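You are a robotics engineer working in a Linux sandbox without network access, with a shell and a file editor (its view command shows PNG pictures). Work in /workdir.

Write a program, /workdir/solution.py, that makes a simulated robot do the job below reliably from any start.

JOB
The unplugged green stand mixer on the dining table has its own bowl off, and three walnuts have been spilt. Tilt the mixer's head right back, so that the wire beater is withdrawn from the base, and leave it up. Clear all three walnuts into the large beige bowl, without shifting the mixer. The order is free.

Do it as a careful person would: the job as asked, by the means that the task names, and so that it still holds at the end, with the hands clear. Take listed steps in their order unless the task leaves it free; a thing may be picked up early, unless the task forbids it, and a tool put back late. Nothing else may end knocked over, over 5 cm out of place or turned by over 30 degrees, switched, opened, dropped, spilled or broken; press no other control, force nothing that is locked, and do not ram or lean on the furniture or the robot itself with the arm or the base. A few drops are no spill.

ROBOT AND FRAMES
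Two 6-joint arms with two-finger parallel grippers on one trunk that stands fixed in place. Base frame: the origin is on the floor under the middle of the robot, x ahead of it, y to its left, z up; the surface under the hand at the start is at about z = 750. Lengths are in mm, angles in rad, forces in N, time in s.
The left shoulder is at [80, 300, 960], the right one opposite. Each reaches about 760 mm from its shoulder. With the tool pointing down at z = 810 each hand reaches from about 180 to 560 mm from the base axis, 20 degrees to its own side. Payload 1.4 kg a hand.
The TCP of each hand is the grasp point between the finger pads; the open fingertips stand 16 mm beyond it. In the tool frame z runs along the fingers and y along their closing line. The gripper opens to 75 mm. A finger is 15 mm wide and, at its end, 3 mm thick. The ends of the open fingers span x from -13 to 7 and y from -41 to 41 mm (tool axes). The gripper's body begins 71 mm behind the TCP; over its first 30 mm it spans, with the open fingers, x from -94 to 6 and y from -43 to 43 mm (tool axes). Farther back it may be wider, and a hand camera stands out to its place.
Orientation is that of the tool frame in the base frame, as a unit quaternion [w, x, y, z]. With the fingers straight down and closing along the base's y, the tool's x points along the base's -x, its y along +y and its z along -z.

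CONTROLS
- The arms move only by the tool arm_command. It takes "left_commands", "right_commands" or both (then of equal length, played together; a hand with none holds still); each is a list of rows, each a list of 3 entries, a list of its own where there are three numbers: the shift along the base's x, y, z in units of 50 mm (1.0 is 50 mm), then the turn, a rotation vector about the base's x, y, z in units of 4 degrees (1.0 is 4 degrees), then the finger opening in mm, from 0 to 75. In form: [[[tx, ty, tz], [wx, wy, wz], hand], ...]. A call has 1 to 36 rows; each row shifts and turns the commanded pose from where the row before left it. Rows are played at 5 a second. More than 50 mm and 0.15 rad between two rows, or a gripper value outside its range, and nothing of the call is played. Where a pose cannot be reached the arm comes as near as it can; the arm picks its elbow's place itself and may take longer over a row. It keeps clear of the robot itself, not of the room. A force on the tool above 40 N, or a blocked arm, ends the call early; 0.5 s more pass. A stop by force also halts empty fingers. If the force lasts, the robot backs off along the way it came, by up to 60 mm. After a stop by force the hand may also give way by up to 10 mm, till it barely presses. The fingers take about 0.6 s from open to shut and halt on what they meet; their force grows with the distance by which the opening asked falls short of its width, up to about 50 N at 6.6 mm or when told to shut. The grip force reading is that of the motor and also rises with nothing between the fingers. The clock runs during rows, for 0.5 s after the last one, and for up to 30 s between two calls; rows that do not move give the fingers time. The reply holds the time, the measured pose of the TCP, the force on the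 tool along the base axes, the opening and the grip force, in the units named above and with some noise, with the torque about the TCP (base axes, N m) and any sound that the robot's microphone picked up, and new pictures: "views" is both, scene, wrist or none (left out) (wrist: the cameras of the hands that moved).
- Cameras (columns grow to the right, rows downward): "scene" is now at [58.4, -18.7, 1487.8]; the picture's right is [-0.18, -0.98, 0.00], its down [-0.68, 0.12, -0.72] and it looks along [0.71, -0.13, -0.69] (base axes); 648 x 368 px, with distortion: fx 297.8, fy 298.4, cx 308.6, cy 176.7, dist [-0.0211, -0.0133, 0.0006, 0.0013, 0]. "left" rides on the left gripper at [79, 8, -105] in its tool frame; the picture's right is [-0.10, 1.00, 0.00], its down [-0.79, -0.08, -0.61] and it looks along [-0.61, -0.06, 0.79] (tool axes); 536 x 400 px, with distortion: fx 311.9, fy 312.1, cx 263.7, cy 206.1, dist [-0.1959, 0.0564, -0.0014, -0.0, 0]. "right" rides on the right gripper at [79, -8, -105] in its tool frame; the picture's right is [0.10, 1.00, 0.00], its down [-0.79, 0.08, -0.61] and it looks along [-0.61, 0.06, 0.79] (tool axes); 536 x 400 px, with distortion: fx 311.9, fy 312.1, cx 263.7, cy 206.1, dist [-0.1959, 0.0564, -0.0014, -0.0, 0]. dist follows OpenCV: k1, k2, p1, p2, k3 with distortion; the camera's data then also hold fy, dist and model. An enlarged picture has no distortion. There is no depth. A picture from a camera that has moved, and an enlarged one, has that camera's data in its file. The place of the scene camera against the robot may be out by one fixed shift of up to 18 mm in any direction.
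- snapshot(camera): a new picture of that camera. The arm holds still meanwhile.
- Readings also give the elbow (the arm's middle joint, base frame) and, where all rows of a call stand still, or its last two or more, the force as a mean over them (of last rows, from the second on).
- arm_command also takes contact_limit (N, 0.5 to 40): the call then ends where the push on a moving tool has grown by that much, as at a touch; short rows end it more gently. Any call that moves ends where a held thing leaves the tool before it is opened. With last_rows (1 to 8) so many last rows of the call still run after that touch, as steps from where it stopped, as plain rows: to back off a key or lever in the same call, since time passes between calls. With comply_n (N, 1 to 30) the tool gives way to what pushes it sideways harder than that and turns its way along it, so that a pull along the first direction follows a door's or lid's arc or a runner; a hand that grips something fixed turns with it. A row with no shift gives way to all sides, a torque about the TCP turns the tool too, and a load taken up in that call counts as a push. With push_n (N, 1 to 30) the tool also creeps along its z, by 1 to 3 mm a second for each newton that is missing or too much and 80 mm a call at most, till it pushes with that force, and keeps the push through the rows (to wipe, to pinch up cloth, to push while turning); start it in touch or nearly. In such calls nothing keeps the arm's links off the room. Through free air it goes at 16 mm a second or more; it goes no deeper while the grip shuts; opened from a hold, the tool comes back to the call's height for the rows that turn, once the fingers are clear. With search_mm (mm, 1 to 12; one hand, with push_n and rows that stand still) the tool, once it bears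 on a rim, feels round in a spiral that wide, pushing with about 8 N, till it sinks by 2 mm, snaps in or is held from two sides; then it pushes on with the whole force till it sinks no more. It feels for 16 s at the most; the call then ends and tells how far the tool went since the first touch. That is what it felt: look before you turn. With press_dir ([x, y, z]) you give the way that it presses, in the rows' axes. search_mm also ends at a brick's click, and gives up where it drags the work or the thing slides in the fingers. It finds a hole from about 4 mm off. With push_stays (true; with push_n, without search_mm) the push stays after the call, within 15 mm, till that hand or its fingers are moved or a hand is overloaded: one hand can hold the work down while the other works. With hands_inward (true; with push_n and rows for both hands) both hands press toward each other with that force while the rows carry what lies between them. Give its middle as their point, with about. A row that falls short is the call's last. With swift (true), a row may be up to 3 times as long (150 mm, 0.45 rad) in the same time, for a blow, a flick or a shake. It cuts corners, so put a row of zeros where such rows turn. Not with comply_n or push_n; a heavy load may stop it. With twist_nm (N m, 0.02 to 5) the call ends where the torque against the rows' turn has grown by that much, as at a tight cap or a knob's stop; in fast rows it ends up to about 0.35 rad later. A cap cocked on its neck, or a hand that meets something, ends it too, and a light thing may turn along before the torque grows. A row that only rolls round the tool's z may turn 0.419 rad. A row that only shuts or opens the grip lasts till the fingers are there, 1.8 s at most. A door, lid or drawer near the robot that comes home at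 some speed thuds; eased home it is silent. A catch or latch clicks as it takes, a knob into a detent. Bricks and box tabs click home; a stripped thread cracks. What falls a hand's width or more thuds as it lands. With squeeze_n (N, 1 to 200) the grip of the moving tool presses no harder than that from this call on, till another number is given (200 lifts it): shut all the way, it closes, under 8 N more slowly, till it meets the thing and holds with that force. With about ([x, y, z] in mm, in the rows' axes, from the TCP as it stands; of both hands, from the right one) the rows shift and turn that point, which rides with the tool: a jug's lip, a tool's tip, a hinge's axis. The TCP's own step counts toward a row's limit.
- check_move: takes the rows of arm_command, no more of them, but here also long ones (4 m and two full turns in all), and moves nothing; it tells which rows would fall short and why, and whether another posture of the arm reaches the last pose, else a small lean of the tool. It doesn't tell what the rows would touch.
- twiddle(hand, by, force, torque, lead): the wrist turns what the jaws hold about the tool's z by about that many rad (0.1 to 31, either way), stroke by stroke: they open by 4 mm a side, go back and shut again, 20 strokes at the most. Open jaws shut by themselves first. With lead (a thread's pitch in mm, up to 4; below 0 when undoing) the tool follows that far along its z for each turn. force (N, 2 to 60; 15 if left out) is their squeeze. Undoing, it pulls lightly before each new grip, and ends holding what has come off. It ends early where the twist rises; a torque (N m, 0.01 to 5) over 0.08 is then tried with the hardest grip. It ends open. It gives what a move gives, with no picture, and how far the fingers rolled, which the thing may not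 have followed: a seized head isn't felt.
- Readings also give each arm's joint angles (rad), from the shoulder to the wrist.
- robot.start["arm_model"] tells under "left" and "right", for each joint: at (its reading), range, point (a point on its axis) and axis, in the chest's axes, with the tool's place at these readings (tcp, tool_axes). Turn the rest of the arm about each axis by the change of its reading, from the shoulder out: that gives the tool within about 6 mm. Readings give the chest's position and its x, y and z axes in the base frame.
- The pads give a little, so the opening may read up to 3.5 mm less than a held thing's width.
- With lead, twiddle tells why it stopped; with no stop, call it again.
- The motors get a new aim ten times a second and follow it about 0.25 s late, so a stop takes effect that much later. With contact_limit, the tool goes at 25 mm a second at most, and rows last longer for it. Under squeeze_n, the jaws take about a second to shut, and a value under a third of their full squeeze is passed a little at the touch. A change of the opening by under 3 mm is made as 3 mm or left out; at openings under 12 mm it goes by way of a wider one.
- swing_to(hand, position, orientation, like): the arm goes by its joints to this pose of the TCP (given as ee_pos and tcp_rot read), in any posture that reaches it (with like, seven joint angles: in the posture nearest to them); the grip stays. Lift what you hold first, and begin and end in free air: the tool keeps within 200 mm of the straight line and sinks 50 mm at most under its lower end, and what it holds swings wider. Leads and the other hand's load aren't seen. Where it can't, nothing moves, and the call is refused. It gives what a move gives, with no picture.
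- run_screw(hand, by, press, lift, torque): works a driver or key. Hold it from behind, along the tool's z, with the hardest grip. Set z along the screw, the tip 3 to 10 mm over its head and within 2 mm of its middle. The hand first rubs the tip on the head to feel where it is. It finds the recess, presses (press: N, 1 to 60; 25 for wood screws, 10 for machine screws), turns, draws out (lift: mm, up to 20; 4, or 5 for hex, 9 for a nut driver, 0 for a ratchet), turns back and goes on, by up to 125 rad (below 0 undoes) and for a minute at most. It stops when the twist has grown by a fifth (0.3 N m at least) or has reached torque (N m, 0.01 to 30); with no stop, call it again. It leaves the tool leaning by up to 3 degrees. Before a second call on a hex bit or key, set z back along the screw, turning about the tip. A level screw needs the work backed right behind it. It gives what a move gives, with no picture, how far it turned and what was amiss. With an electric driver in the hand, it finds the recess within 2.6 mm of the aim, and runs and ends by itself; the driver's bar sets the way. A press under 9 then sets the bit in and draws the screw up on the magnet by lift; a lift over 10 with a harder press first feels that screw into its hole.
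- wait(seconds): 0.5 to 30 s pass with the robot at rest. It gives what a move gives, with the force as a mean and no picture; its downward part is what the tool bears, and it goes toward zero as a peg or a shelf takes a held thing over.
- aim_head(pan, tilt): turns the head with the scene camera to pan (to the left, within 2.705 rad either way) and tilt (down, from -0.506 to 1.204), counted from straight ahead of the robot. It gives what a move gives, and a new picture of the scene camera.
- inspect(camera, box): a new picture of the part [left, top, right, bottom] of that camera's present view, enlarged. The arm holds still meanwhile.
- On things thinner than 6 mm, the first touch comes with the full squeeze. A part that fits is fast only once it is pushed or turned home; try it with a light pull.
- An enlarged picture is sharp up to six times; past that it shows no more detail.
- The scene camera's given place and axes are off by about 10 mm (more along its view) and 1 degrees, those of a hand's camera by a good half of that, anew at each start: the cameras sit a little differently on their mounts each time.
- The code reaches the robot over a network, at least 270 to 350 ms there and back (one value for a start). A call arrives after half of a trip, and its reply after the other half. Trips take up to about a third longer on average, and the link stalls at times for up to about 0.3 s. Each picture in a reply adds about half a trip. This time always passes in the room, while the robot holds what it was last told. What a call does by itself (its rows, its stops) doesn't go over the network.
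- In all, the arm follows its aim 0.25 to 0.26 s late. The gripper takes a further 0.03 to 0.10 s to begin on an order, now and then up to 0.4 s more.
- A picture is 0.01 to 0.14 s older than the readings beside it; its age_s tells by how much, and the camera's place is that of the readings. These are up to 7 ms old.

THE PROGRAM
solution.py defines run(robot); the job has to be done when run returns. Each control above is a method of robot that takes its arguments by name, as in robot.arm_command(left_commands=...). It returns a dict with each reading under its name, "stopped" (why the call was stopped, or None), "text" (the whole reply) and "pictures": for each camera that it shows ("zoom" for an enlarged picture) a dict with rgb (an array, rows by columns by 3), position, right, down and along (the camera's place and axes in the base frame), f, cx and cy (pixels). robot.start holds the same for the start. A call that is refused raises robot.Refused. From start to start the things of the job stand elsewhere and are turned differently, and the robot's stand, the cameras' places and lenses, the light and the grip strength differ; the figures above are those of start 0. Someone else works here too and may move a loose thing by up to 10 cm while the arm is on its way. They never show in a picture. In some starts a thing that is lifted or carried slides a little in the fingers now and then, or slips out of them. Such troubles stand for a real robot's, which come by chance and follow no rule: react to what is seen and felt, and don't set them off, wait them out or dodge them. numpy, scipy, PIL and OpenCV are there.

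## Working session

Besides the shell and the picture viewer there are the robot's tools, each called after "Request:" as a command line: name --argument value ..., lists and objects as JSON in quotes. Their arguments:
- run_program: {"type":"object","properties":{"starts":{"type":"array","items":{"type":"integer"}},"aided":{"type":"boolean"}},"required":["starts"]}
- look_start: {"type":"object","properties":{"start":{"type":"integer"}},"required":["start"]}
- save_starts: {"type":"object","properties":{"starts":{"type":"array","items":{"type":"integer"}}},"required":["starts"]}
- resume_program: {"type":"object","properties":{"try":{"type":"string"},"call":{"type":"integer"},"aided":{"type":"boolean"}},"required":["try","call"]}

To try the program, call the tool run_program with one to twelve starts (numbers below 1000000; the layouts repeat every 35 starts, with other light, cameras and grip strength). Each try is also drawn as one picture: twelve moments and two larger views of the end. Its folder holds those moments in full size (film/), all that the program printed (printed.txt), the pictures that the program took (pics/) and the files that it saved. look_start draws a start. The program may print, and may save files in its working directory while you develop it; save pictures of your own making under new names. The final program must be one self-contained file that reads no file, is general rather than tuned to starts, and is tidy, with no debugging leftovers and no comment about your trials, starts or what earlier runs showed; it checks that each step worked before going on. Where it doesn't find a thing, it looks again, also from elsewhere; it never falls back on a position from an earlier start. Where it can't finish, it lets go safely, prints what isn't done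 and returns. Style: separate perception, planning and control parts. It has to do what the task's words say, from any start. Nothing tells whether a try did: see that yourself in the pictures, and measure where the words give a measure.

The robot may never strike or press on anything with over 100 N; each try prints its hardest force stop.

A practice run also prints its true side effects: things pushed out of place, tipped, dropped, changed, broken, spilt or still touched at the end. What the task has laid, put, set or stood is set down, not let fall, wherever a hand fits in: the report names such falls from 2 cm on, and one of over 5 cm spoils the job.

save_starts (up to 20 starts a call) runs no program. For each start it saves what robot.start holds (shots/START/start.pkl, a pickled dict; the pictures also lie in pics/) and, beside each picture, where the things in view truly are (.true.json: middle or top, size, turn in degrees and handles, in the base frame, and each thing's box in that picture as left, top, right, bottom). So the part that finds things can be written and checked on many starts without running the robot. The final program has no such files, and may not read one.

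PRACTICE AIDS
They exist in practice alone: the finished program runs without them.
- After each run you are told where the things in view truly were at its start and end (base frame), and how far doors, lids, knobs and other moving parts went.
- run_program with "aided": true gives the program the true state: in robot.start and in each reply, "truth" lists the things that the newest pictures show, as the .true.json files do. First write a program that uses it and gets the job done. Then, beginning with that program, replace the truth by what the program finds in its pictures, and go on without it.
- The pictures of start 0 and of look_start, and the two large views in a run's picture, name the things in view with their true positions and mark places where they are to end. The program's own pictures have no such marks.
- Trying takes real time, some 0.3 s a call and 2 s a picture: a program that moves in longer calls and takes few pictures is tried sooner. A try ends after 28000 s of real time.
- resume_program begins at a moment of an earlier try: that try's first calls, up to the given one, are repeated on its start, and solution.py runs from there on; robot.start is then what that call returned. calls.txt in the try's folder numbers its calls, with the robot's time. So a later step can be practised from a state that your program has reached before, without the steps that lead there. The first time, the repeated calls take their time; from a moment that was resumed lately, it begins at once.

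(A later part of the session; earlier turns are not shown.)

View /tmp/m2.png

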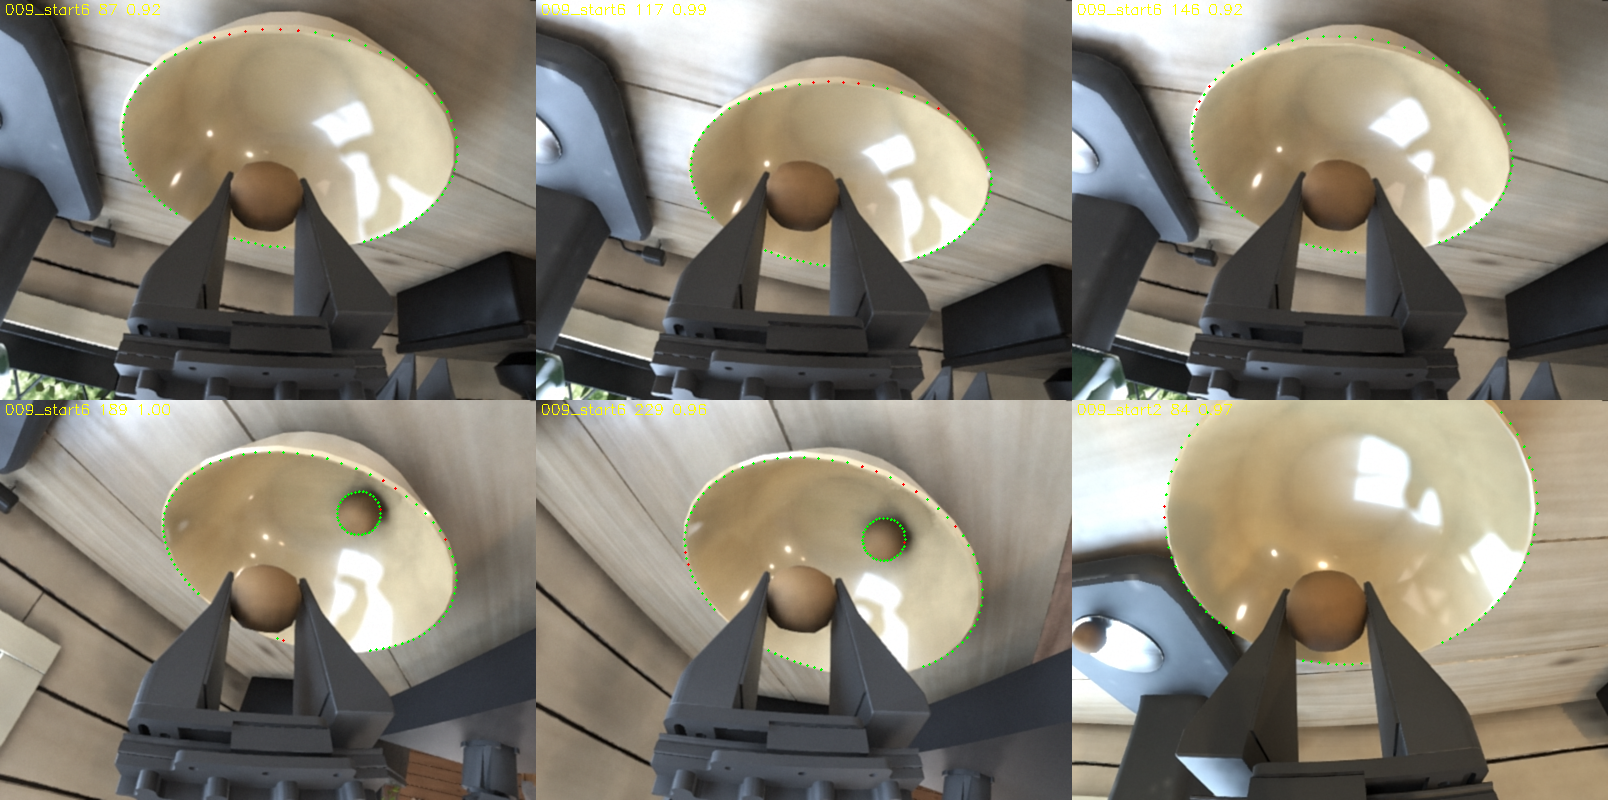

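```bash
cd /workdir; ls; wc -l src/*.py; cat dev/build.sh; cat src/p0_geometry.py src/p1_things.py
```

```text
dev
pics
runs
shots
solution.py
src
start0
  232 src/p0_geometry.py
  218 src/p1_things.py
  191 src/p2_vision.py
  151 src/p3_find.py
  296 src/p4_planning.py
  465 src/p5_control.py
 1553 total
#!/bin/sh
# usage: dev/build.sh [dev]
cd /workdir; cat src/p[0-9]*.py > solution.py; [ "$1" = dev ] && cat dev/tail.py >> solution.py; python3 -c "import solution" && wc -l solution.py
"""Tilt back the head of a stand mixer and clear three walnuts into a bowl.

The file has four parts: geometry and the shapes of things, perception, planning, and control.
Lengths are in mm, forces in N and angles in rad, unless a name says degrees.
A pose is a 4 x 4 matrix in the robot's base frame.
"""
from contextlib import contextmanager
from copy import copy
from dataclasses import dataclass, replace
from functools import partial
from itertools import product

import cv2
import numpy as np
from scipy.spatial import ConvexHull
from scipy.spatial.transform import Rotation

# ======================================================================================
# Geometry and the shapes of things
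# ======================================================================================

X, Y, Z = np.eye(3)
DEG = np.pi / 180


def vec(*values):
    return np.array(values, float)


def norm(v):
    return np.linalg.norm(v, axis=-1)


def unit(v):
    return v / np.maximum(norm(v), 1e-9)[..., None]


def turn(rotation_vector):
    return Rotation.from_rotvec(rotation_vector).as_matrix()


def turn_between(start, end):
    """The rotation vector, in base axes, that takes one pose's axes to another's."""
    return Rotation.from_matrix(end[:3, :3] @ start[:3, :3].T).as_rotvec()


def pose_of(position, axes=np.eye(3)):
    """One pose, or a stack of them."""
    position, axes = np.asarray(position, float), np.asarray(axes, float)
    pose = np.zeros(np.broadcast_shapes(position.shape[:-1], axes.shape[:-2]) + (4, 4))
    pose[..., :3, :3], pose[..., :3, 3], pose[..., 3, 3] = axes, position, 1
    return pose


def apply(pose, points):
    return np.asarray(points) @ pose[:3, :3].T + pose[:3, 3]


def inverse(pose):
    return pose_of(-pose[:3, :3].T @ pose[:3, 3], pose[:3, :3].T)


def shifted(pose, shift):
    return pose_of(pose[..., :3, 3] + shift, pose[..., :3, :3])


def nudge(step, centre):
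    """The motion that turns by step[3:6] about a centre and then shifts by step[:3]."""
    axes = turn(step[3:6])
    return pose_of(centre - axes @ centre + step[:3], axes)


def twisted(rotation_vector, centre):
    """The motion that turns about a centre."""
    return nudge(np.r_[0, 0, 0, rotation_vector], centre)


def along(starts, ends, spacing):
    """Evenly spaced points on line segments, and the segment that each lies on."""
    counts = np.maximum(1, np.round(norm(ends - starts) / spacing).astype(int))
    index = np.repeat(np.arange(len(starts)), counts)
    share = (np.arange(len(index)) - (np.cumsum(counts) - counts)[index] + 0.5) / counts[index]
    return starts[index] + share[:, None] * (ends - starts)[index], index


def circle(centre, radius, count=48):
    angle = np.linspace(0, 2 * np.pi, count, endpoint=False)
    return np.asarray(centre) + radius * np.stack([np.cos(angle), np.sin(angle), 0 * angle], 1)


def patch(centre, radius, spacing):
    """Evenly spaced points on a level disc."""
    steps = spacing * np.arange(-(radius // spacing), radius // spacing + 1)
    offsets = np.array(list(product(steps, steps, [0.0])))
    return centre + offsets[norm(offsets) <= radius]


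class Shape:
    """A part of a thing, within `margin` of the box round some points.

    `contrast` tells how its outline stands out in pictures, if it is looked for.
    """

    def __init__(self, points, margin=0.0, contrast=None, spacing=8.0):
        self.low, self.high = np.min(points, 0) - margin, np.max(points, 0) + margin
        self.contrast, self.spacing = contrast, spacing

    def hides(self, eye, points):
        return np.zeros(len(points), bool)

    def as_cover(self):
        """The same shape as one that only hides others."""
        cover = copy(self)
        cover.contrast = None
        return cover


class Block(Shape):
    """A convex solid, given by its corners."""

    def __init__(self, corners, **look):
        super().__init__(corners, **look)
        hull = ConvexHull(corners)
        self.corners, self.faces = np.asarray(corners, float), hull.equations
        self.planes = np.unique(hull.equations.round(4), axis=0)
        self.edges = np.array([(face, other, *np.delete(hull.simplices[face], k))
                               for face, others in enumerate(hull.neighbors)
                               for k, other in enumerate(others) if face < other])

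    def distance(self, points):
        return (points @ self.planes[:, :3].T + self.planes[:, 3]).max(-1)

    def outline(self, eye):
        """Points on the outline as seen from the eye, and the outward direction at each."""
        facing = self.faces[:, :3] @ eye + self.faces[:, 3] > 0
        edges = self.edges[facing[self.edges[:, 0]] != facing[self.edges[:, 1]]]
        starts, ends = self.corners[edges[:, 2]], self.corners[edges[:, 3]]
        outward = unit(np.cross(ends - starts, starts - eye))
        outward *= np.sign(((starts - self.corners.mean(0)) * outward).sum(1))[:, None]
        points, index = along(starts, ends, self.spacing)
        return points, outward[index]

    def hides(self, eye, points):
        height = self.planes[:, :3] @ eye + self.planes[:, 3] - 1.0
        rate = (points - eye) @ self.planes[:, :3].T
        crossing = -height / np.where(rate == 0, 1e-9, rate)
        enters = np.where(rate < 0, crossing, 0).max(1)
        leaves = np.where(rate >= 0, crossing, 1).min(1)
        return enters < np.minimum(leaves, 1)


class Wire(Shape):
    """A round rod bent along a chain of points."""

    def __init__(self, chain, radius, **look):
        super().__init__(chain, radius, **look)
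        chain = np.asarray(chain, float)
        self.starts, self.ends, self.radius = chain[:-1], chain[1:], radius

    def distance(self, points):
        run = self.ends - self.starts
        offset = points[..., None, :] - self.starts
        share = np.clip((offset * run).sum(-1) / (run * run).sum(-1), 0, 1)
        return norm(offset - share[..., None] * run).min(-1) - self.radius

    def outline(self, eye):
        middle, index = along(self.starts, self.ends, self.spacing)
        side = unit(np.cross((self.ends - self.starts)[index], middle - eye))
        outward = np.vstack([side, -side])
        return np.vstack([middle, middle]) + self.radius * outward, outward


class Edge(Wire):
    """A chain of sharp edges that is seen to run anticlockwise round a thing."""

    def __init__(self, chain, **look):
        super().__init__(chain, 0.0, **look)

    def outline(self, eye):
        points, index = along(self.starts, self.ends, self.spacing)
        return points, unit(np.cross(points - eye, (self.ends - self.starts)[index]))


class Ball(Shape):
    """A sphere about the origin."""

    def __init__(self, radius, **look):
        super().__init__([0 * Z], radius, **look)
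        self.radius = radius

    def distance(self, points):
        return norm(points) - self.radius

    def outline(self, eye):
        sight = unit(eye)
        across = unit(np.cross(sight, np.eye(3)[np.argmin(abs(sight))]))
        ring = circle(0, 1, 36) @ np.stack([across, np.cross(sight, across), sight])
        sine = min(self.radius / norm(eye), 0.9)
        outward = ring * np.sqrt(1 - sine ** 2) + sight * sine
        return self.radius * outward, outward

    def hides(self, eye, points):
        sight = points - eye
        share = np.clip(-(sight @ eye) / (sight * sight).sum(1), 0, 1)
        return norm(eye + share[:, None] * sight) < self.radius + 1


class Screen(Shape):
    """Balls that hide what lies behind them."""

    def __init__(self, centres, radii):
        super().__init__(centres, radii.max())
        self.centres, self.radii = centres, radii

    def hides(self, eye, points):
        offset = self.centres - eye
        reach = unit(points - eye) @ offset.T
        crossed = ((offset * offset).sum(1) - reach ** 2 < self.radii ** 2) & (norm(offset) > self.radii + 15)
        return (crossed & (reach > 0) & (reach < norm(points - eye)[:, None])).any(1)


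def slab(*layers, **look):
    """A block from level outlines: (height, front, back, half width, corner cut)."""
    return Block([(u, side * v, z) for z, front, back, half, cut in layers for side in (1, -1)
                  for u, v in ((front, half - cut), (front + cut, half),
                               (back - cut, half), (back, half - cut))], **look)


def mirrored(half):
    """A chain of points followed by its mirror image across y = 0."""
    return [*half, *[(u, -v, z) for u, v, z in reversed(half) if v]]



class Cup(Shape):
    """A thin wall turned about the z axis, given by a chain of (radius, height)."""

    def __init__(self, profile, thickness, **look):
        self.section = Wire(profile, thickness / 2)
        self.rim_radius, self.rim_height = self.section.ends[-1] + thickness / 2
        rim = circle(self.rim_height * Z, self.rim_radius)
        self.rim = Edge([*rim, rim[0]])
        super().__init__([*rim, self.section.low[1] * Z], **look)

    def distance(self, points):
        return self.section.distance(np.stack([norm(points[..., :2]), points[..., 2]], -1))

    def outline(self, eye):
        return self.rim.outline(eye)

    def hides(self, eye, points):
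        share = (self.rim_height - eye[2]) / np.minimum(points[:, 2] - eye[2], -1e-6)
        at_rim = eye + share[:, None] * (points - eye)
        at_waist = (at_rim + points) / 2
        inside = norm(points[:, :2]) < self.rim_radius - 25
        crossed = np.minimum(norm(at_rim[:, :2]), norm(at_waist[:, :2]) + 12) < self.rim_radius
        return (share < 0.99) & np.where(inside, norm(at_rim[:, :2]) > self.rim_radius - 4, crossed)


TABLE_TOP, BASE_TOP, PLATE_TOP = 750.0, 785.0, 790.5
TABLE = slab(*[(z, -3000, 3000, 3000, 1) for z in (0, TABLE_TOP)])

# The mixer's frame lies on the floor under its middle, and x runs from its front to its back.
HINGE, BAR_MIDDLE, FULL_TILT = vec(135, 0, 982), vec(-166, 0, 1038), 50 * DEG
BASE = slab((759, -171, 171, 124.5, 22.5), (775.5, -168.5, 168.5, 124, 22.5),
            (BASE_TOP, -164.5, 164.5, 110, 22.5), contrast="dark")
PLATE = Block(np.vstack([circle((-70, 0, z), 54, 24) for z in (BASE_TOP, PLATE_TOP)]), contrast="light")
COLUMN = slab(*[(z, 52, 153, 53, 8.5) for z in (BASE_TOP, 974)], contrast="dark")
HEAD = Block([(u, side * half, z) for side in (1, -1) for half, profile in (
    (46, ((-134, 979.5), (-134, 1060), (-89, 1098), (163, 1098), (158, 1025), (127, 979.5))),
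    (61, ((-130, 983.5), (-130, 1058), (-87.5, 1094), (158, 1094), (154, 1026), (125, 983.5))))
    for u, z in profile], contrast="any")
BAR = Wire(mirrored([(-159, 34, 1038), (-166, 27, 1038)]), 5.7, contrast="on green", spacing=4)
LEGS = [Wire([(-137, v, 1038), (-159, v, 1038)], 5.7, contrast="on green", spacing=4) for v in (34, -34)]
BEATER = Wire(mirrored([(-70, 3, 917), (-70, 35, 917), (-70, 54, 904), (-70, 50, 848), (-70, 0, 809.5)]),
              4.8, contrast="light")
SHAFT = Wire([(-70, 0, 820), (-70, 0, 940)], 5)
HUB = Block(np.vstack([circle((-70, 0, z), radius, 8) for z, radius in ((938, 15), (983, 45))]))
DIAL = Wire([(85, -60, 1038), (85, -62, 1038)], 32)

BOWL = Cup([(0, 754.5), (42, 754.5), (56, 761), (68, 770), (77, 780), (88, 800), (96, 820), (101, 838.5)],
           5, contrast="rim")
WALNUT_COUNT = 3
WALNUT = Ball(16.8, contrast="walnut")
BOWL_COVER, WALNUT_COVER = BOWL.as_cover(), WALNUT.as_cover()
WALNUT_SEAT = 14.5  # from its flat underside to its centre


@dataclass(frozen=True)
class Scene:
    """Where the things stand. `tilt` is the angle of the mixer's head."""
    mixer: np.ndarray
    tilt: float = 0.0
    bowl: np.ndarray = None
    walnuts: tuple = ()

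    def head_pose(self):
        return self.mixer @ twisted(self.tilt * Y, HINGE)

    def mixer_parts(self):
        head = self.head_pose()
        return ([(shape, self.mixer) for shape in (BASE, PLATE, COLUMN)]
                + [(shape, head) for shape in (HEAD, BAR, *LEGS, BEATER, SHAFT, HUB, DIAL)])

    def bowl_parts(self):
        return [] if self.bowl is None else [(BOWL, pose_of(self.bowl))]

    def parts(self):
        return [(TABLE, np.eye(4)), *self.mixer_parts(), *self.bowl_parts(),
                *[(WALNUT, pose_of(centre)) for centre in self.walnuts]]

    def middle(self):
        """The point on the floor half way between the bowl and the front of the mixer."""
        return (self.bowl + apply(self.mixer, -120 * X)) * (0.5, 0.5, 0)

    def moved(self, shift):
        return Scene(shifted(self.mixer, shift), self.tilt, self.bowl + shift,
                     tuple(centre + shift for centre in self.walnuts))

    def with_bowl_at(self, place):
        """The scene with the bowl, and what is in it, at another place."""
        return replace(self, bowl=place, walnuts=tuple(c + (place - self.bowl) * self.in_bowl(c) for c in self.walnuts))

    def without(self, walnut):
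        return replace(self, walnuts=tuple(c for c in self.walnuts if norm(c - walnut) > WALNUT.radius))

    def in_bowl(self, points):
        return norm((np.asarray(points) - self.bowl)[..., :2]) < BOWL.rim_radius - 30

    def loose_walnuts(self):
        return [centre for centre in self.walnuts if not self.in_bowl(centre)]

    def cleared(self):
        """How many walnuts are in the bowl."""
        return len(self.walnuts) - len(self.loose_walnuts())

    def resting(self, points):
        """Where the centre of a walnut would be if it lay at each point's x and y."""
        points = np.array(points, float)
        on_mixer = apply(inverse(self.mixer), points * (1, 1, 0))
        height = np.full(points.shape[:-1], TABLE_TOP)
        for shape, top in ((BASE, BASE_TOP), (PLATE, PLATE_TOP)):
            height = np.where(shape.distance(on_mixer * (1, 1, 0) + (top - 0.5) * Z) < 0, top, height)
        points[..., 2] = height + WALNUT_SEAT
        if self.bowl is not None:
            radius = norm((points - self.bowl)[..., :2])
            in_bowl = self.bowl[2] + np.interp(radius, (0, 36, 46, 56, 64, 74), (772, 772, 777, 785, 794, 812))
            points[..., 2] = np.where(self.in_bowl(points), in_bowl, points[..., 2])
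        return points


# The hand, in the tool's frame. A finger's sections are (z, least x, thickness).
FULL_OPENING, FINGER_BACK = 75.0, 7.5
FINGER_SECTIONS = [(15.5, -5, 2.5), (6, -13, 3.5), (-3, -20, 4.5), (-14, -27, 7), (-24, -34, 11),
                   (-36, -46, 16), (-50, -66, 22), (-64, -88, 33)]
FINGER_OUTLINE = np.array([(-39, 0, -33), (-30.7, 0, -20), (-20, 0, -3), (-6.2, 0, 14), (-2.3, 0, 16), (7, 0, 15),
                           (7, 2.2, 15), (8, 4, 0), (8, 6.6, -14), (8, 14.3, -32), (8, 21.7, -50)])
PALM = Block(list(product((-94, 8), (-75, 75), (-66, -100))))
HAND_BALLS = np.array([*product((-80, -44, -8), (-34, -11, 11, 34), [-85], [17]),
                       (-44, 0, -115, 32), (-44, 0, -140, 32), (-44, 0, -175, 42),
                       *product((0, 20, 40, 60), [0], [-116], [11]), (83, 0, -114, 21)], float)


def finger_points(opening):
    one = np.array([(x, opening / 2 + y, z) for z, least, thickness in FINGER_SECTIONS for y in (0, thickness)
                    for x in np.linspace(least, FINGER_BACK, 2 + int((FINGER_BACK - least) / 18))])
    return one, one * (1, -1, 1)


def tool_axes(heading, lean, roll=0.0):
    """Fingers down, rolled about themselves, leaned so that they point ahead, then turned to a heading."""
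    angles = np.stack(np.broadcast_arrays(heading, np.pi - np.asarray(lean), roll), -1)
    return Rotation.from_euler("ZYZ", angles).as_matrix()


class Arm:
    """The kinematics of one arm. Its methods take stacks of poses or of joint angles."""
    UPPER, FORE, WRIST, ELBOW_OFFSET, SHOULDER_OUT = 264.0, 252.2, 73.9, 0.2402, 20.0
    WRIST_TO_TCP = vec(44, 0, 166.5)
    LOWEST = vec(-2.58, -1.535, 0.2, -1.535, 0.035, -2.059)
    HIGHEST = vec(3.02, 2.059, 3.054, 1.535, 3.106, 2.059)
    STIFFNESS = 1000 * vec(80, 80, 80, 10, 10, 10)  # N mm per rad

    def __init__(self, name):
        self.name, self.side = name, 1 if name == "left" else -1
        self.root = vec(60, 300 * self.side, 960)
        self.mishaps = []  # the poses from which a step has failed

    def joints(self, poses):
        """The joint angles for tool poses, and the reach to spare there; below zero it is out of reach."""
        x, z = poses[..., :3, 0], poses[..., :3, 2]
        wrist = poses[..., :3, 3] - poses[..., :3, :3] @ self.WRIST_TO_TCP - self.root
        ahead = unit(wrist * (1, 1, 0))
        across = np.cross(Z, ahead)
        pitch = (np.arctan2((z * ahead).sum(-1), z[..., 2]) + 1) % (2 * np.pi) - 1
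        link = np.sin(pitch)[..., None] * ahead + np.cos(pitch)[..., None] * Z
        unrolled = np.cross(across, link)
        roll = np.arctan2((x * np.cross(z, unrolled)).sum(-1), (x * unrolled).sum(-1))
        yaw = np.arcsin(np.clip((z * across).sum(-1), -1, 1))
        end = wrist - self.WRIST * link
        out, up = (end * ahead).sum(-1) - self.SHOULDER_OUT, end[..., 2]
        span = np.hypot(out, up)
        bend = np.arccos(np.clip((span ** 2 - self.UPPER ** 2 - self.FORE ** 2) / (2 * self.UPPER * self.FORE), -1, 1))
        shoulder = np.arctan2(out, up) - np.arctan2(self.FORE * np.sin(bend), self.UPPER + self.FORE * np.cos(bend))
        elbow = bend + self.ELBOW_OFFSET
        angles = np.stack([-self.side * np.arctan2(ahead[..., 1], ahead[..., 0]), shoulder, elbow,
                           pitch - shoulder - elbow, np.pi / 2 + self.side * yaw, -self.side * roll], -1)
        return angles, np.minimum(self.UPPER + self.FORE - span, self.travel_left(angles))

    def travel_left(self, angles):
        """How far the joints are from their ends, as a length at the hand."""
        return 200 * np.minimum(angles - self.LOWEST, self.HIGHEST - angles).min(-1)

    def chain(self, angles):
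        """The tool's pose, and a point and the axis of each joint."""
        swing, shoulder, elbow, pitch, yaw, roll = np.moveaxis(angles, -1, 0)[..., None]
        ahead = np.cos(swing) * X - self.side * np.sin(swing) * Y
        across = np.cross(Z, ahead)
        upper, fore, link = (np.sin(angle) * ahead + np.cos(angle) * Z for angle in
                             (shoulder, shoulder + elbow - self.ELBOW_OFFSET, shoulder + elbow + pitch))
        points = np.cumsum([self.root + 0 * ahead, self.SHOULDER_OUT * ahead, self.UPPER * upper,
                            self.FORE * fore, self.WRIST * link, 0 * ahead], 0)
        z = np.sin(yaw) * link - self.side * np.cos(yaw) * across
        unrolled = np.cross(across, link)
        x = np.cos(roll) * unrolled - self.side * np.sin(roll) * np.cross(z, unrolled)
        tool = np.stack([x, np.cross(z, x), z], -1)
        axes = np.array([-self.side * Z + 0 * ahead, across, across, across, -self.side * unrolled, -self.side * z])
        return pose_of(points[-1] + tool @ self.WRIST_TO_TCP, tool), points, axes

    def pressing(self, poses, force):
        """The joint angles to aim for, so that the soft arm bears a force at these poses."""
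        angles, _ = self.joints(poses)
        tool, points, axes = self.chain(angles)
        torque = (np.cross(axes, tool[..., :3, 3] - points) * force).sum(-1)
        return angles + np.moveaxis(torque, 0, -1) / self.STIFFNESS

    def balls(self, angles, opening, held=None):
        """Balls that cover the arm: their centres, their radii and how far each is from the TCP."""
        tool, points, axes = self.chain(angles)
        fingers = np.vstack(finger_points(opening))
        hand = np.vstack([np.c_[fingers, np.zeros(len(fingers))], HAND_BALLS]
                         + ([] if held is None else [[*held, WALNUT.radius]]))
        links = [((1 - share) * points[k] + share * points[k + 1], 45) for k in (1, 2, 3)
                 for share in ((0.5,) if k == 3 else (0.2, 0.4, 0.6, 0.8, 1.0))]
        motor = [((1 - share) * points[4] + share * points[3] + self.side * height * axes[4], 35)
                 for share, height in ((0, 30), (0, 62), (0.3, 50))]
        middles, radii = zip(*links, *motor)
        centres = np.concatenate([hand[:, :3] @ np.swapaxes(tool[..., :3, :3], -1, -2) + tool[..., None, :3, 3],
                                  np.stack(middles, -2)], -2)
        return centres, np.r_[hand[:, 3], radii], np.r_[norm(hand[:, :3]), np.full(len(radii), 250)]
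```

```bash
cd /workdir; cat src/p2_vision.py src/p3_find.py
```

```text
# ======================================================================================
# Perception
# ======================================================================================


class View:
    """A picture with the model and the pose of the camera that took it, and the robot's parts that cover some of it.

    Things may show HEIGHT_DOUBT off their known height, and turned by TWIST_DOUBT about the pivot.
    """
    HEIGHT_DOUBT, TWIST_DOUBT = 1.5, 1e-4

    def __init__(self, picture, correction=np.eye(4), covers=(), pivot=0 * Z):
        self.rgb, self.covers, self.pivot = np.asarray(picture["rgb"]), covers, pivot
        axes = np.stack([picture[name] for name in ("right", "down", "along")], 1)
        self.read_pose = pose_of(picture["position"], Rotation.from_matrix(axes).as_matrix())
        self.pose = correction @ self.read_pose
        self.focal = vec(picture["f"], picture.get("fy", picture["f"]))
        self.centre = vec(picture["cx"], picture["cy"])
        self.distortion = np.asarray(picture.get("dist", np.zeros(5)), float)
        self.size = vec(self.rgb.shape[1], self.rgb.shape[0])
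        tones = np.log(cv2.GaussianBlur(self.rgb.astype(np.float32), (0, 0), 0.8) + 20)
        self.tones = tones - np.median(tones[::4, ::4], axis=(0, 1))

    @property
    def eye(self):
        return self.pose[:3, 3]

    def move(self, motion):
        self.pose, self.covers = motion @ self.pose, moved_parts(self.covers, motion)

    def project(self, points):
        """The pixels of points; those behind or far beside the camera land far outside."""
        local = (np.asarray(points) - self.eye) @ self.pose[:3, :3]
        depth = np.maximum(local[..., 2], 1e-3)
        x, y = local[..., 0] / depth, local[..., 1] / depth
        k1, k2, p1, p2, k3 = self.distortion
        r2 = np.minimum(x * x + y * y, 2.5)
        gain = 1 + r2 * (k1 + r2 * (k2 + r2 * k3))
        bent = np.stack([x * gain + 2 * p1 * x * y + p2 * (r2 + 2 * x * x),
                         y * gain + p1 * (r2 + 2 * y * y) + 2 * p2 * x * y], -1)
        return self.centre + self.focal * np.clip(bent, -30, 30)

    def rays(self, pixels):
        flat = (np.asarray(pixels, float) - self.centre) / self.focal
        straight = cv2.undistortPoints(flat.reshape(-1, 1, 2), np.eye(3), self.distortion)
        local = np.c_[straight.reshape(-1, 2), np.ones(len(straight))]
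        return unit(local @ self.pose[:3, :3].T).reshape(flat.shape[:-1] + (3,))

    def at_height(self, pixels, height):
        rays = self.rays(pixels)
        return self.eye + rays * ((height - self.eye[2]) / np.minimum(rays[..., 2:], -1e-3))

    def shows(self, pixels, border=3):
        return ((pixels >= border) & (pixels <= self.size - 1 - border)).all(-1)

    def sees(self, points, parts=()):
        """Which points are in the picture, and hidden neither by the robot nor by these parts."""
        seen = self.shows(self.project(points))
        for shape, pose in [*self.covers, *parts]:
            seen[seen] = ~shape.hides(apply(inverse(pose), self.eye), apply(inverse(pose), points[seen]))
        return seen

    def sample(self, pixels):
        """The log tones at pixels."""
        flat = np.asarray(pixels, np.float32).reshape(-1, 2)
        rows = np.resize(flat, (len(flat) // 500 + 1, 500, 2))
        found = cv2.remap(self.tones, rows, None, cv2.INTER_LINEAR, borderMode=cv2.BORDER_REPLICATE)
        return found.reshape(-1, 3)[:len(flat)].reshape(np.shape(pixels)[:-1] + (3,))

    def box_round(self, points, margin):
        """The part of the picture that holds the points, as left, top, right, bottom."""
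        pixels = self.project(points)
        low = np.clip(pixels.min(0) - margin, 0, self.size - 60)
        high = np.clip(pixels.max(0) + margin, low + 50, self.size - 1)
        return [int(v) for v in (*low, *high)]


class HandView(View):
    """A view from a hand, whose true pose is less sure."""
    HEIGHT_DOUBT, TWIST_DOUBT = 12.0, 0.06


def moved_parts(parts, motion):
    return [(shape, motion @ pose) for shape, pose in parts]


def greenness(tones):
    return tones[..., 1] - (tones[..., 0] + tones[..., 2]) / 2


def edge_strength(contrast, step):
    """How well steps of tone from the inside to the outside of a thing suit its kind of contrast."""
    brighter = step.mean(-1)
    colder = step[..., 2] - step[..., 0]
    coloured = norm(step - brighter[..., None])
    if contrast == "dark":
        strength = brighter + coloured
    elif contrast == "light":
        strength = -brighter
    elif contrast == "on green":
        strength = 3 * greenness(step) + 0.2 * brighter
    elif contrast == "walnut":
        strength = 2 * colder + np.where(brighter > 0, brighter, -0.3 * brighter * (colder > 0))
    elif contrast == "rim":
        strength = 0.7 * abs(brighter) + 2 * coloured + 1.5 * colder
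    else:
        strength = abs(brighter) + 2 * coloured
    return np.maximum(strength, 0)


class Outline:
    """The visible outline of posed shapes in a view, as points with outward normals."""

    def __init__(self, view, parts):
        self.view, pieces = view, []
        for index, (shape, pose) in enumerate(parts):
            if shape.contrast is None:
                continue
            local, outward = shape.outline(apply(inverse(pose), view.eye))
            points = apply(pose, local)
            pixels, seen = view.project(points), view.sees(points, parts[:index] + parts[index + 1:])
            runs = view.project(points + np.cross(outward @ pose[:3, :3].T, unit(points - view.eye)))
            normals = unit((pixels - runs)[:, ::-1] * (1, -1))
            pieces.append((np.full(seen.sum(), index), local[seen], pixels[seen], normals[seen]))
        self.part, self.local, self.pixels, self.normals = map(np.concatenate, zip(*pieces))
        self.contrast = np.array([parts[index][0].contrast for index in self.part])

    def outward(self, parts):
        """By how many pixels each point moves outward when the parts have other poses."""
        poses = np.array([pose for _, pose in parts])[self.part]
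        pixels = self.view.project(np.einsum("nij,nj->ni", poses[:, :3, :3], self.local) + poses[:, :3, 3])
        return ((pixels - self.pixels) * self.normals).sum(1)

    def strength(self, step):
        strength = np.zeros(step.shape[:-1])
        for kind in set(self.contrast):
            strength[self.contrast == kind] = edge_strength(kind, step[self.contrast == kind])
        return strength

    def best_shift(self, reach, stride):
        """The shift in the picture under which most of the outline lies on edges, and that share."""
        steps = np.arange(-reach, reach + 1, stride)
        shifts = np.array(list(product(steps, steps)))
        spots = self.pixels[:, None] + shifts
        gap = (0.75 * stride + 1) * self.normals[:, None]
        strength = self.strength(self.view.sample(spots + gap) - self.view.sample(spots - gap))
        score = (np.minimum(strength / 0.4, 1) * self.view.shows(spots, 0)).mean(0)
        return shifts[score.argmax()], score.max()

    def edges(self, reach):
        """For each point: how far out the nearest sharp edge lies, in pixels, and how strong it is."""
        steps = np.arange(-reach - 4, reach + 5)
        line = self.pixels[:, None] + steps[:, None] * self.normals[:, None]
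        side = (self.normals[:, ::-1] * (-1.5, 1.5))[:, None]
        tones = sum(self.view.sample(line + k * side) for k in (-1, 0, 1)) / 3
        strength = self.strength(1.5 * (tones[:, 4:-2] - tones[:, 2:-4]) - 0.45 * (tones[:, 6:] - tones[:, :-6]))
        before, here, after = strength[:, :-2], strength[:, 1:-1], strength[:, 2:]
        merit = np.sqrt(here) * (here >= before) * (here >= after) * np.exp(-0.7 * (steps[4:-4] / reach) ** 2)
        best = (np.arange(len(merit)), merit.argmax(1))
        bend = np.minimum(before[best] - 2 * here[best] + after[best], -1e-6)
        offset = steps[4:-4][best[1]] + np.clip(0.5 * (before[best] - after[best]) / bend, -0.5, 0.5)
        return offset, here[best] * (merit[best] > 0)


def fit_outline(view, build, start, spread, reaches, prior=None, slack=1.0):
    """Adjust parameters until the outline of the parts build(parameters) lies on the view's edges.

    `spread` tells how far each parameter may be from `prior`, `reaches` how many pixels each round
    searches, and `slack` by how many pixels the shapes may differ from the things. Returns the
    parameters and the share of the outline that found an edge.
    """
    values, spread = np.array(start, float), np.asarray(spread, float)
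    prior = values.copy() if prior is None else prior
    support = 0.0
    for reach in reaches:
        outline = Outline(view, build(values))
        if len(outline.part) < 12:
            return values, 0.0
        offset, strength = outline.edges(reach)
        trust = 0.4 * strength / (strength + 0.2)
        slope = 1e3 * np.stack([outline.outward(build(values + 1e-3 * step)) for step in np.diag(spread)], 1)
        change = np.zeros(len(values))
        for tolerance in np.geomspace(reach, max(0.8 * slack, reach / 5), 6):
            weight = trust / (1 + ((offset - slope @ change) / tolerance) ** 2) ** 2 / tolerance ** 2
            change = np.linalg.solve(slope.T @ (weight[:, None] * slope) + np.eye(len(values)),
                                     slope.T @ (weight * offset) + (prior - values) / spread)
        values += change * spread
        support = float(np.mean((strength > 0.04) & (abs(offset - slope @ change) < 1.8 * slack)))
    return values, support


def align(view, parts, spread, reach, depths=(0,)):
    """The rigid motion that puts parts where a view shows them, and the support for it.

    It searches `reach` pixels across the view, at each of some `depths` along it.
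    """
    outline = Outline(view, parts)
    if len(outline.part) < 12:
        return np.eye(4), 0.0
    centre = np.mean([apply(parts[i][1], point) for i, point in zip(outline.part, outline.local)], 0)
    stride, fits = max(3, reach // 14), []

    def build(step):
        return moved_parts(parts, nudge(step, centre))

    for depth in depths:
        step = np.r_[depth * unit(centre - view.eye), 0, 0, 0]
        shift, _ = Outline(view, build(step)).best_shift(reach, stride)
        step[:3] += view.pose[:3, :2] @ (shift / view.focal) * ((centre - view.eye) @ view.pose[:3, 2] + depth)
        fits.append(fit_outline(view, build, step, spread, [2 * stride + 6, 10, 6, 4, 3], np.zeros(6)))
    step, support = max(fits, key=lambda fit: fit[1])
    return nudge(step, centre), support


def find_camera_mount(view, opening):
    """The motion that corrects a hand camera's pose in the tool's frame, found from the fingers' outline."""
    outline = FINGER_OUTLINE + opening / 2 * Y
    fingers = [(Edge(chain, contrast="dark", spacing=3), np.eye(4)) for chain in (outline[::-1], outline * (1, -1, 1))]
    motion, support = align(view, fingers, vec(9, 6, 9, 0.008, 0.008, 0.008), 42, depths=range(-24, 25, 8))
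    return inverse(motion), support


def strongest(scores, places, apart, count):
    """The indices of the best scores whose places lie apart from each other."""
    scores, chosen = np.array(scores, float), []
    while len(chosen) < count and len(scores) and np.isfinite(scores.max()):
        chosen.append(scores.argmax())
        scores[norm(places - places[chosen[-1]]) < apart] = -np.inf
    return chosen


def guess_mixers(view, tilt, count):
    """Rough places for the mixer in a wide view: green at the head, dark at the base and light around it."""
    head = apply(Scene(np.eye(4), tilt).head_pose(), list(product((-115, -60, 0, 80), (-35, 35), (1005, 1045))))
    base = [(u, v, BASE_TOP) for u, v in product((-150, -95, -20), (-95, 95))] + [(-152, 0, BASE_TOP)]
    beside = [(-215, v, TABLE_TOP) for v in (-90, 0, 90)] + [(-110, v, TABLE_TOP) for v in (-175, 175)]
    places = patch(vec(650, 0, 0), 560, 16)
    yaws, scores = np.arange(-180, 180, 10) * DEG, []
    for yaw in yaws:
        on_head, on_base, on_table = (view.sample(view.project(places[:, None] + np.array(points) @ turn(yaw * Z).T))
                                      for points in (head, base, beside))
        darker = np.median(on_table.mean(-1), 1)[:, None] - on_base.mean(-1)
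        scores.append(np.clip(greenness(on_head) / 0.09, 0, 1).mean(1) + np.clip(darker / 0.35, -0.5, 1).mean(1))
    states = np.array([(*place[:2], 100 * yaw) for yaw in yaws for place in places])
    return [Scene(pose_of((*states[i, :2], 0), turn(states[i, 2] / 100 * Z)), tilt)
            for i in strongest(np.ravel(scores), states, 45, count)]


def fit_mixer(view, scene, camera_doubt):
    """Fit the mixer's place, turn and tilt, and a correction of the camera, to a view. Also gives the support."""
    def state(values):
        return replace(scene, tilt=scene.tilt + values[3],
                       mixer=nudge(vec(*values[:2], 0, 0, 0, values[2]), scene.mixer[:3, 3]) @ scene.mixer)

    def build(values):
        covers = [(BOWL_COVER, pose) for _, pose in scene.bowl_parts()]
        return moved_parts(state(values).mixer_parts() + covers, inverse(nudge(values[4:], view.eye)))

    values, middle = np.zeros(10), apply(scene.mixer, 900 * Z)
    shift, _ = Outline(view, build(values)).best_shift(8, 2)
    values[:2] = (view.at_height(view.project(middle) + shift, middle[2]) - middle)[:2]
    spread = np.r_[60, 60, 0.2, 0.1, camera_doubt * vec(10, 10, 12, DEG, DEG, DEG)]
    values, support = fit_outline(view, build, values, spread, [8, 8, 8, 6, 4, 3])
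    return state(values), nudge(values[4:], view.eye), support


def ring_strength(view, centres, radii, contrast, widths):
    """How strong an edge lies along a ring round each centre. `radii` lead from centre to ring."""
    total = 0
    for width in widths:
        inner, outer = (view.project(centres[:, None] + radii * (1 + side * width)) for side in (-1, 1))
        strength = edge_strength(contrast, view.sample(outer) - view.sample(inner))
        total = total + view.shows(outer) * strength / (strength + 0.25)
    return total.mean(1) / len(widths)


def find_bowl(view, scene, near, radius):
    """The bowl's place within a radius of a point, found from its rim, with the view's twist and the support."""
    places = patch(near, radius, 5)
    places = places[BASE.distance(apply(inverse(scene.mixer), places + BASE_TOP * Z)) > 40]
    scores = ring_strength(view, places + BOWL.rim_height * Z, circle(0, BOWL.rim_radius, 40), "rim", (0.03, 0.07))
    spread = (30, 30, view.HEIGHT_DOUBT, view.TWIST_DOUBT, view.TWIST_DOUBT)
    head, fits = (HEAD.as_cover(), scene.head_pose()), [(near, 0 * Z, 0.0)]

    def build(values):
        return [(BOWL, twisted(vec(*values[3:], 0), view.pivot) @ pose_of(values[:3])), head]

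    for i in strongest(scores, places, 15, 10):
        size = view.focal[0] * BOWL.rim_radius / norm(places[i] + BOWL.rim_height * Z - view.eye)
        reaches = [max(least, int(size / part)) for least, part in ((8, 7), (7, 10), (5, 16), (4, 30), (3, 50))]
        values, support = fit_outline(view, build, np.r_[places[i], 0, 0], spread, reaches, slack=max(1.0, size / 130))
        seen = len(Outline(view, build(values)).part) / len(BOWL.outline(view.eye)[0])
        fits.append((values[:3], vec(*values[3:], 0), support * min(1.0, seen / 0.5)))
    return max(fits, key=lambda fit: fit[2])


def walnut_rings(view, centres):
    """Vectors from each centre to the outline that a walnut has there."""
    sight = unit(centres - view.eye)
    across = unit(np.cross(sight, view.pose[:3, 1]))
    return circle(0, WALNUT.radius, 20)[:, :2] @ np.stack([across, np.cross(sight, across)], 1)


def brownness(view, centres):
    """How much redder than the picture at large a walnut's face at each centre is, for the most part."""
    face = view.sample(view.project(centres[:, None] + 0.6 * walnut_rings(view, centres)[:, ::2]))
    return np.median(face[..., 0] - face[..., 1], axis=1)


def find_walnuts(view, places, covers=()):
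    """The walnuts that lie about some places, the clearest first."""
    places = places[view.sees(places)]
    places = places[brownness(view, places) > 0.03] if len(places) else places
    if not len(places):
        return []
    scores = ring_strength(view, places, walnut_rings(view, places), "walnut", (0.08, 0.2))
    directions = unit(places - view.eye) * norm(places - view.eye).mean()
    found = []

    def build(centre):
        return [(WALNUT, pose_of(centre)), *covers, *[(WALNUT_COVER, pose_of(other)) for other in found]]

    for i in strongest(np.where(scores > 0.2, scores, -np.inf), directions, 18, 8):
        size = view.focal[0] * WALNUT.radius / norm(places[i] - view.eye)
        reaches = [max(least, int(size / part)) for least, part in ((4, 3), (4, 3), (4, 4), (3, 6))]
        centre, support = fit_outline(view, build, places[i], (15, 15, view.HEIGHT_DOUBT), reaches,
                                      slack=max(1.0, size / 18))
        seen = len(Outline(view, build(centre)).part) / len(WALNUT.outline(view.eye)[0])
        if (support > 0.7 and seen > 0.4 and brownness(view, centre[None])[0] > 0.055
                and all(norm(centre - other) > 24 for other in found)):
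            found.append(centre)
    return found


def with_walnuts(scene, view, spots):
    """The scene with the further walnuts that a view shows lying at some spots."""
    covers = [(shape.as_cover(), pose) for shape, pose in scene.parts() if shape in (BASE, COLUMN, BOWL)]
    found = find_walnuts(view, scene.resting(spots), covers)
    new = [centre for centre in found if all(norm(centre - known) > 24 for known in scene.walnuts)]
    return replace(scene, walnuts=(*scene.walnuts, *new))
```

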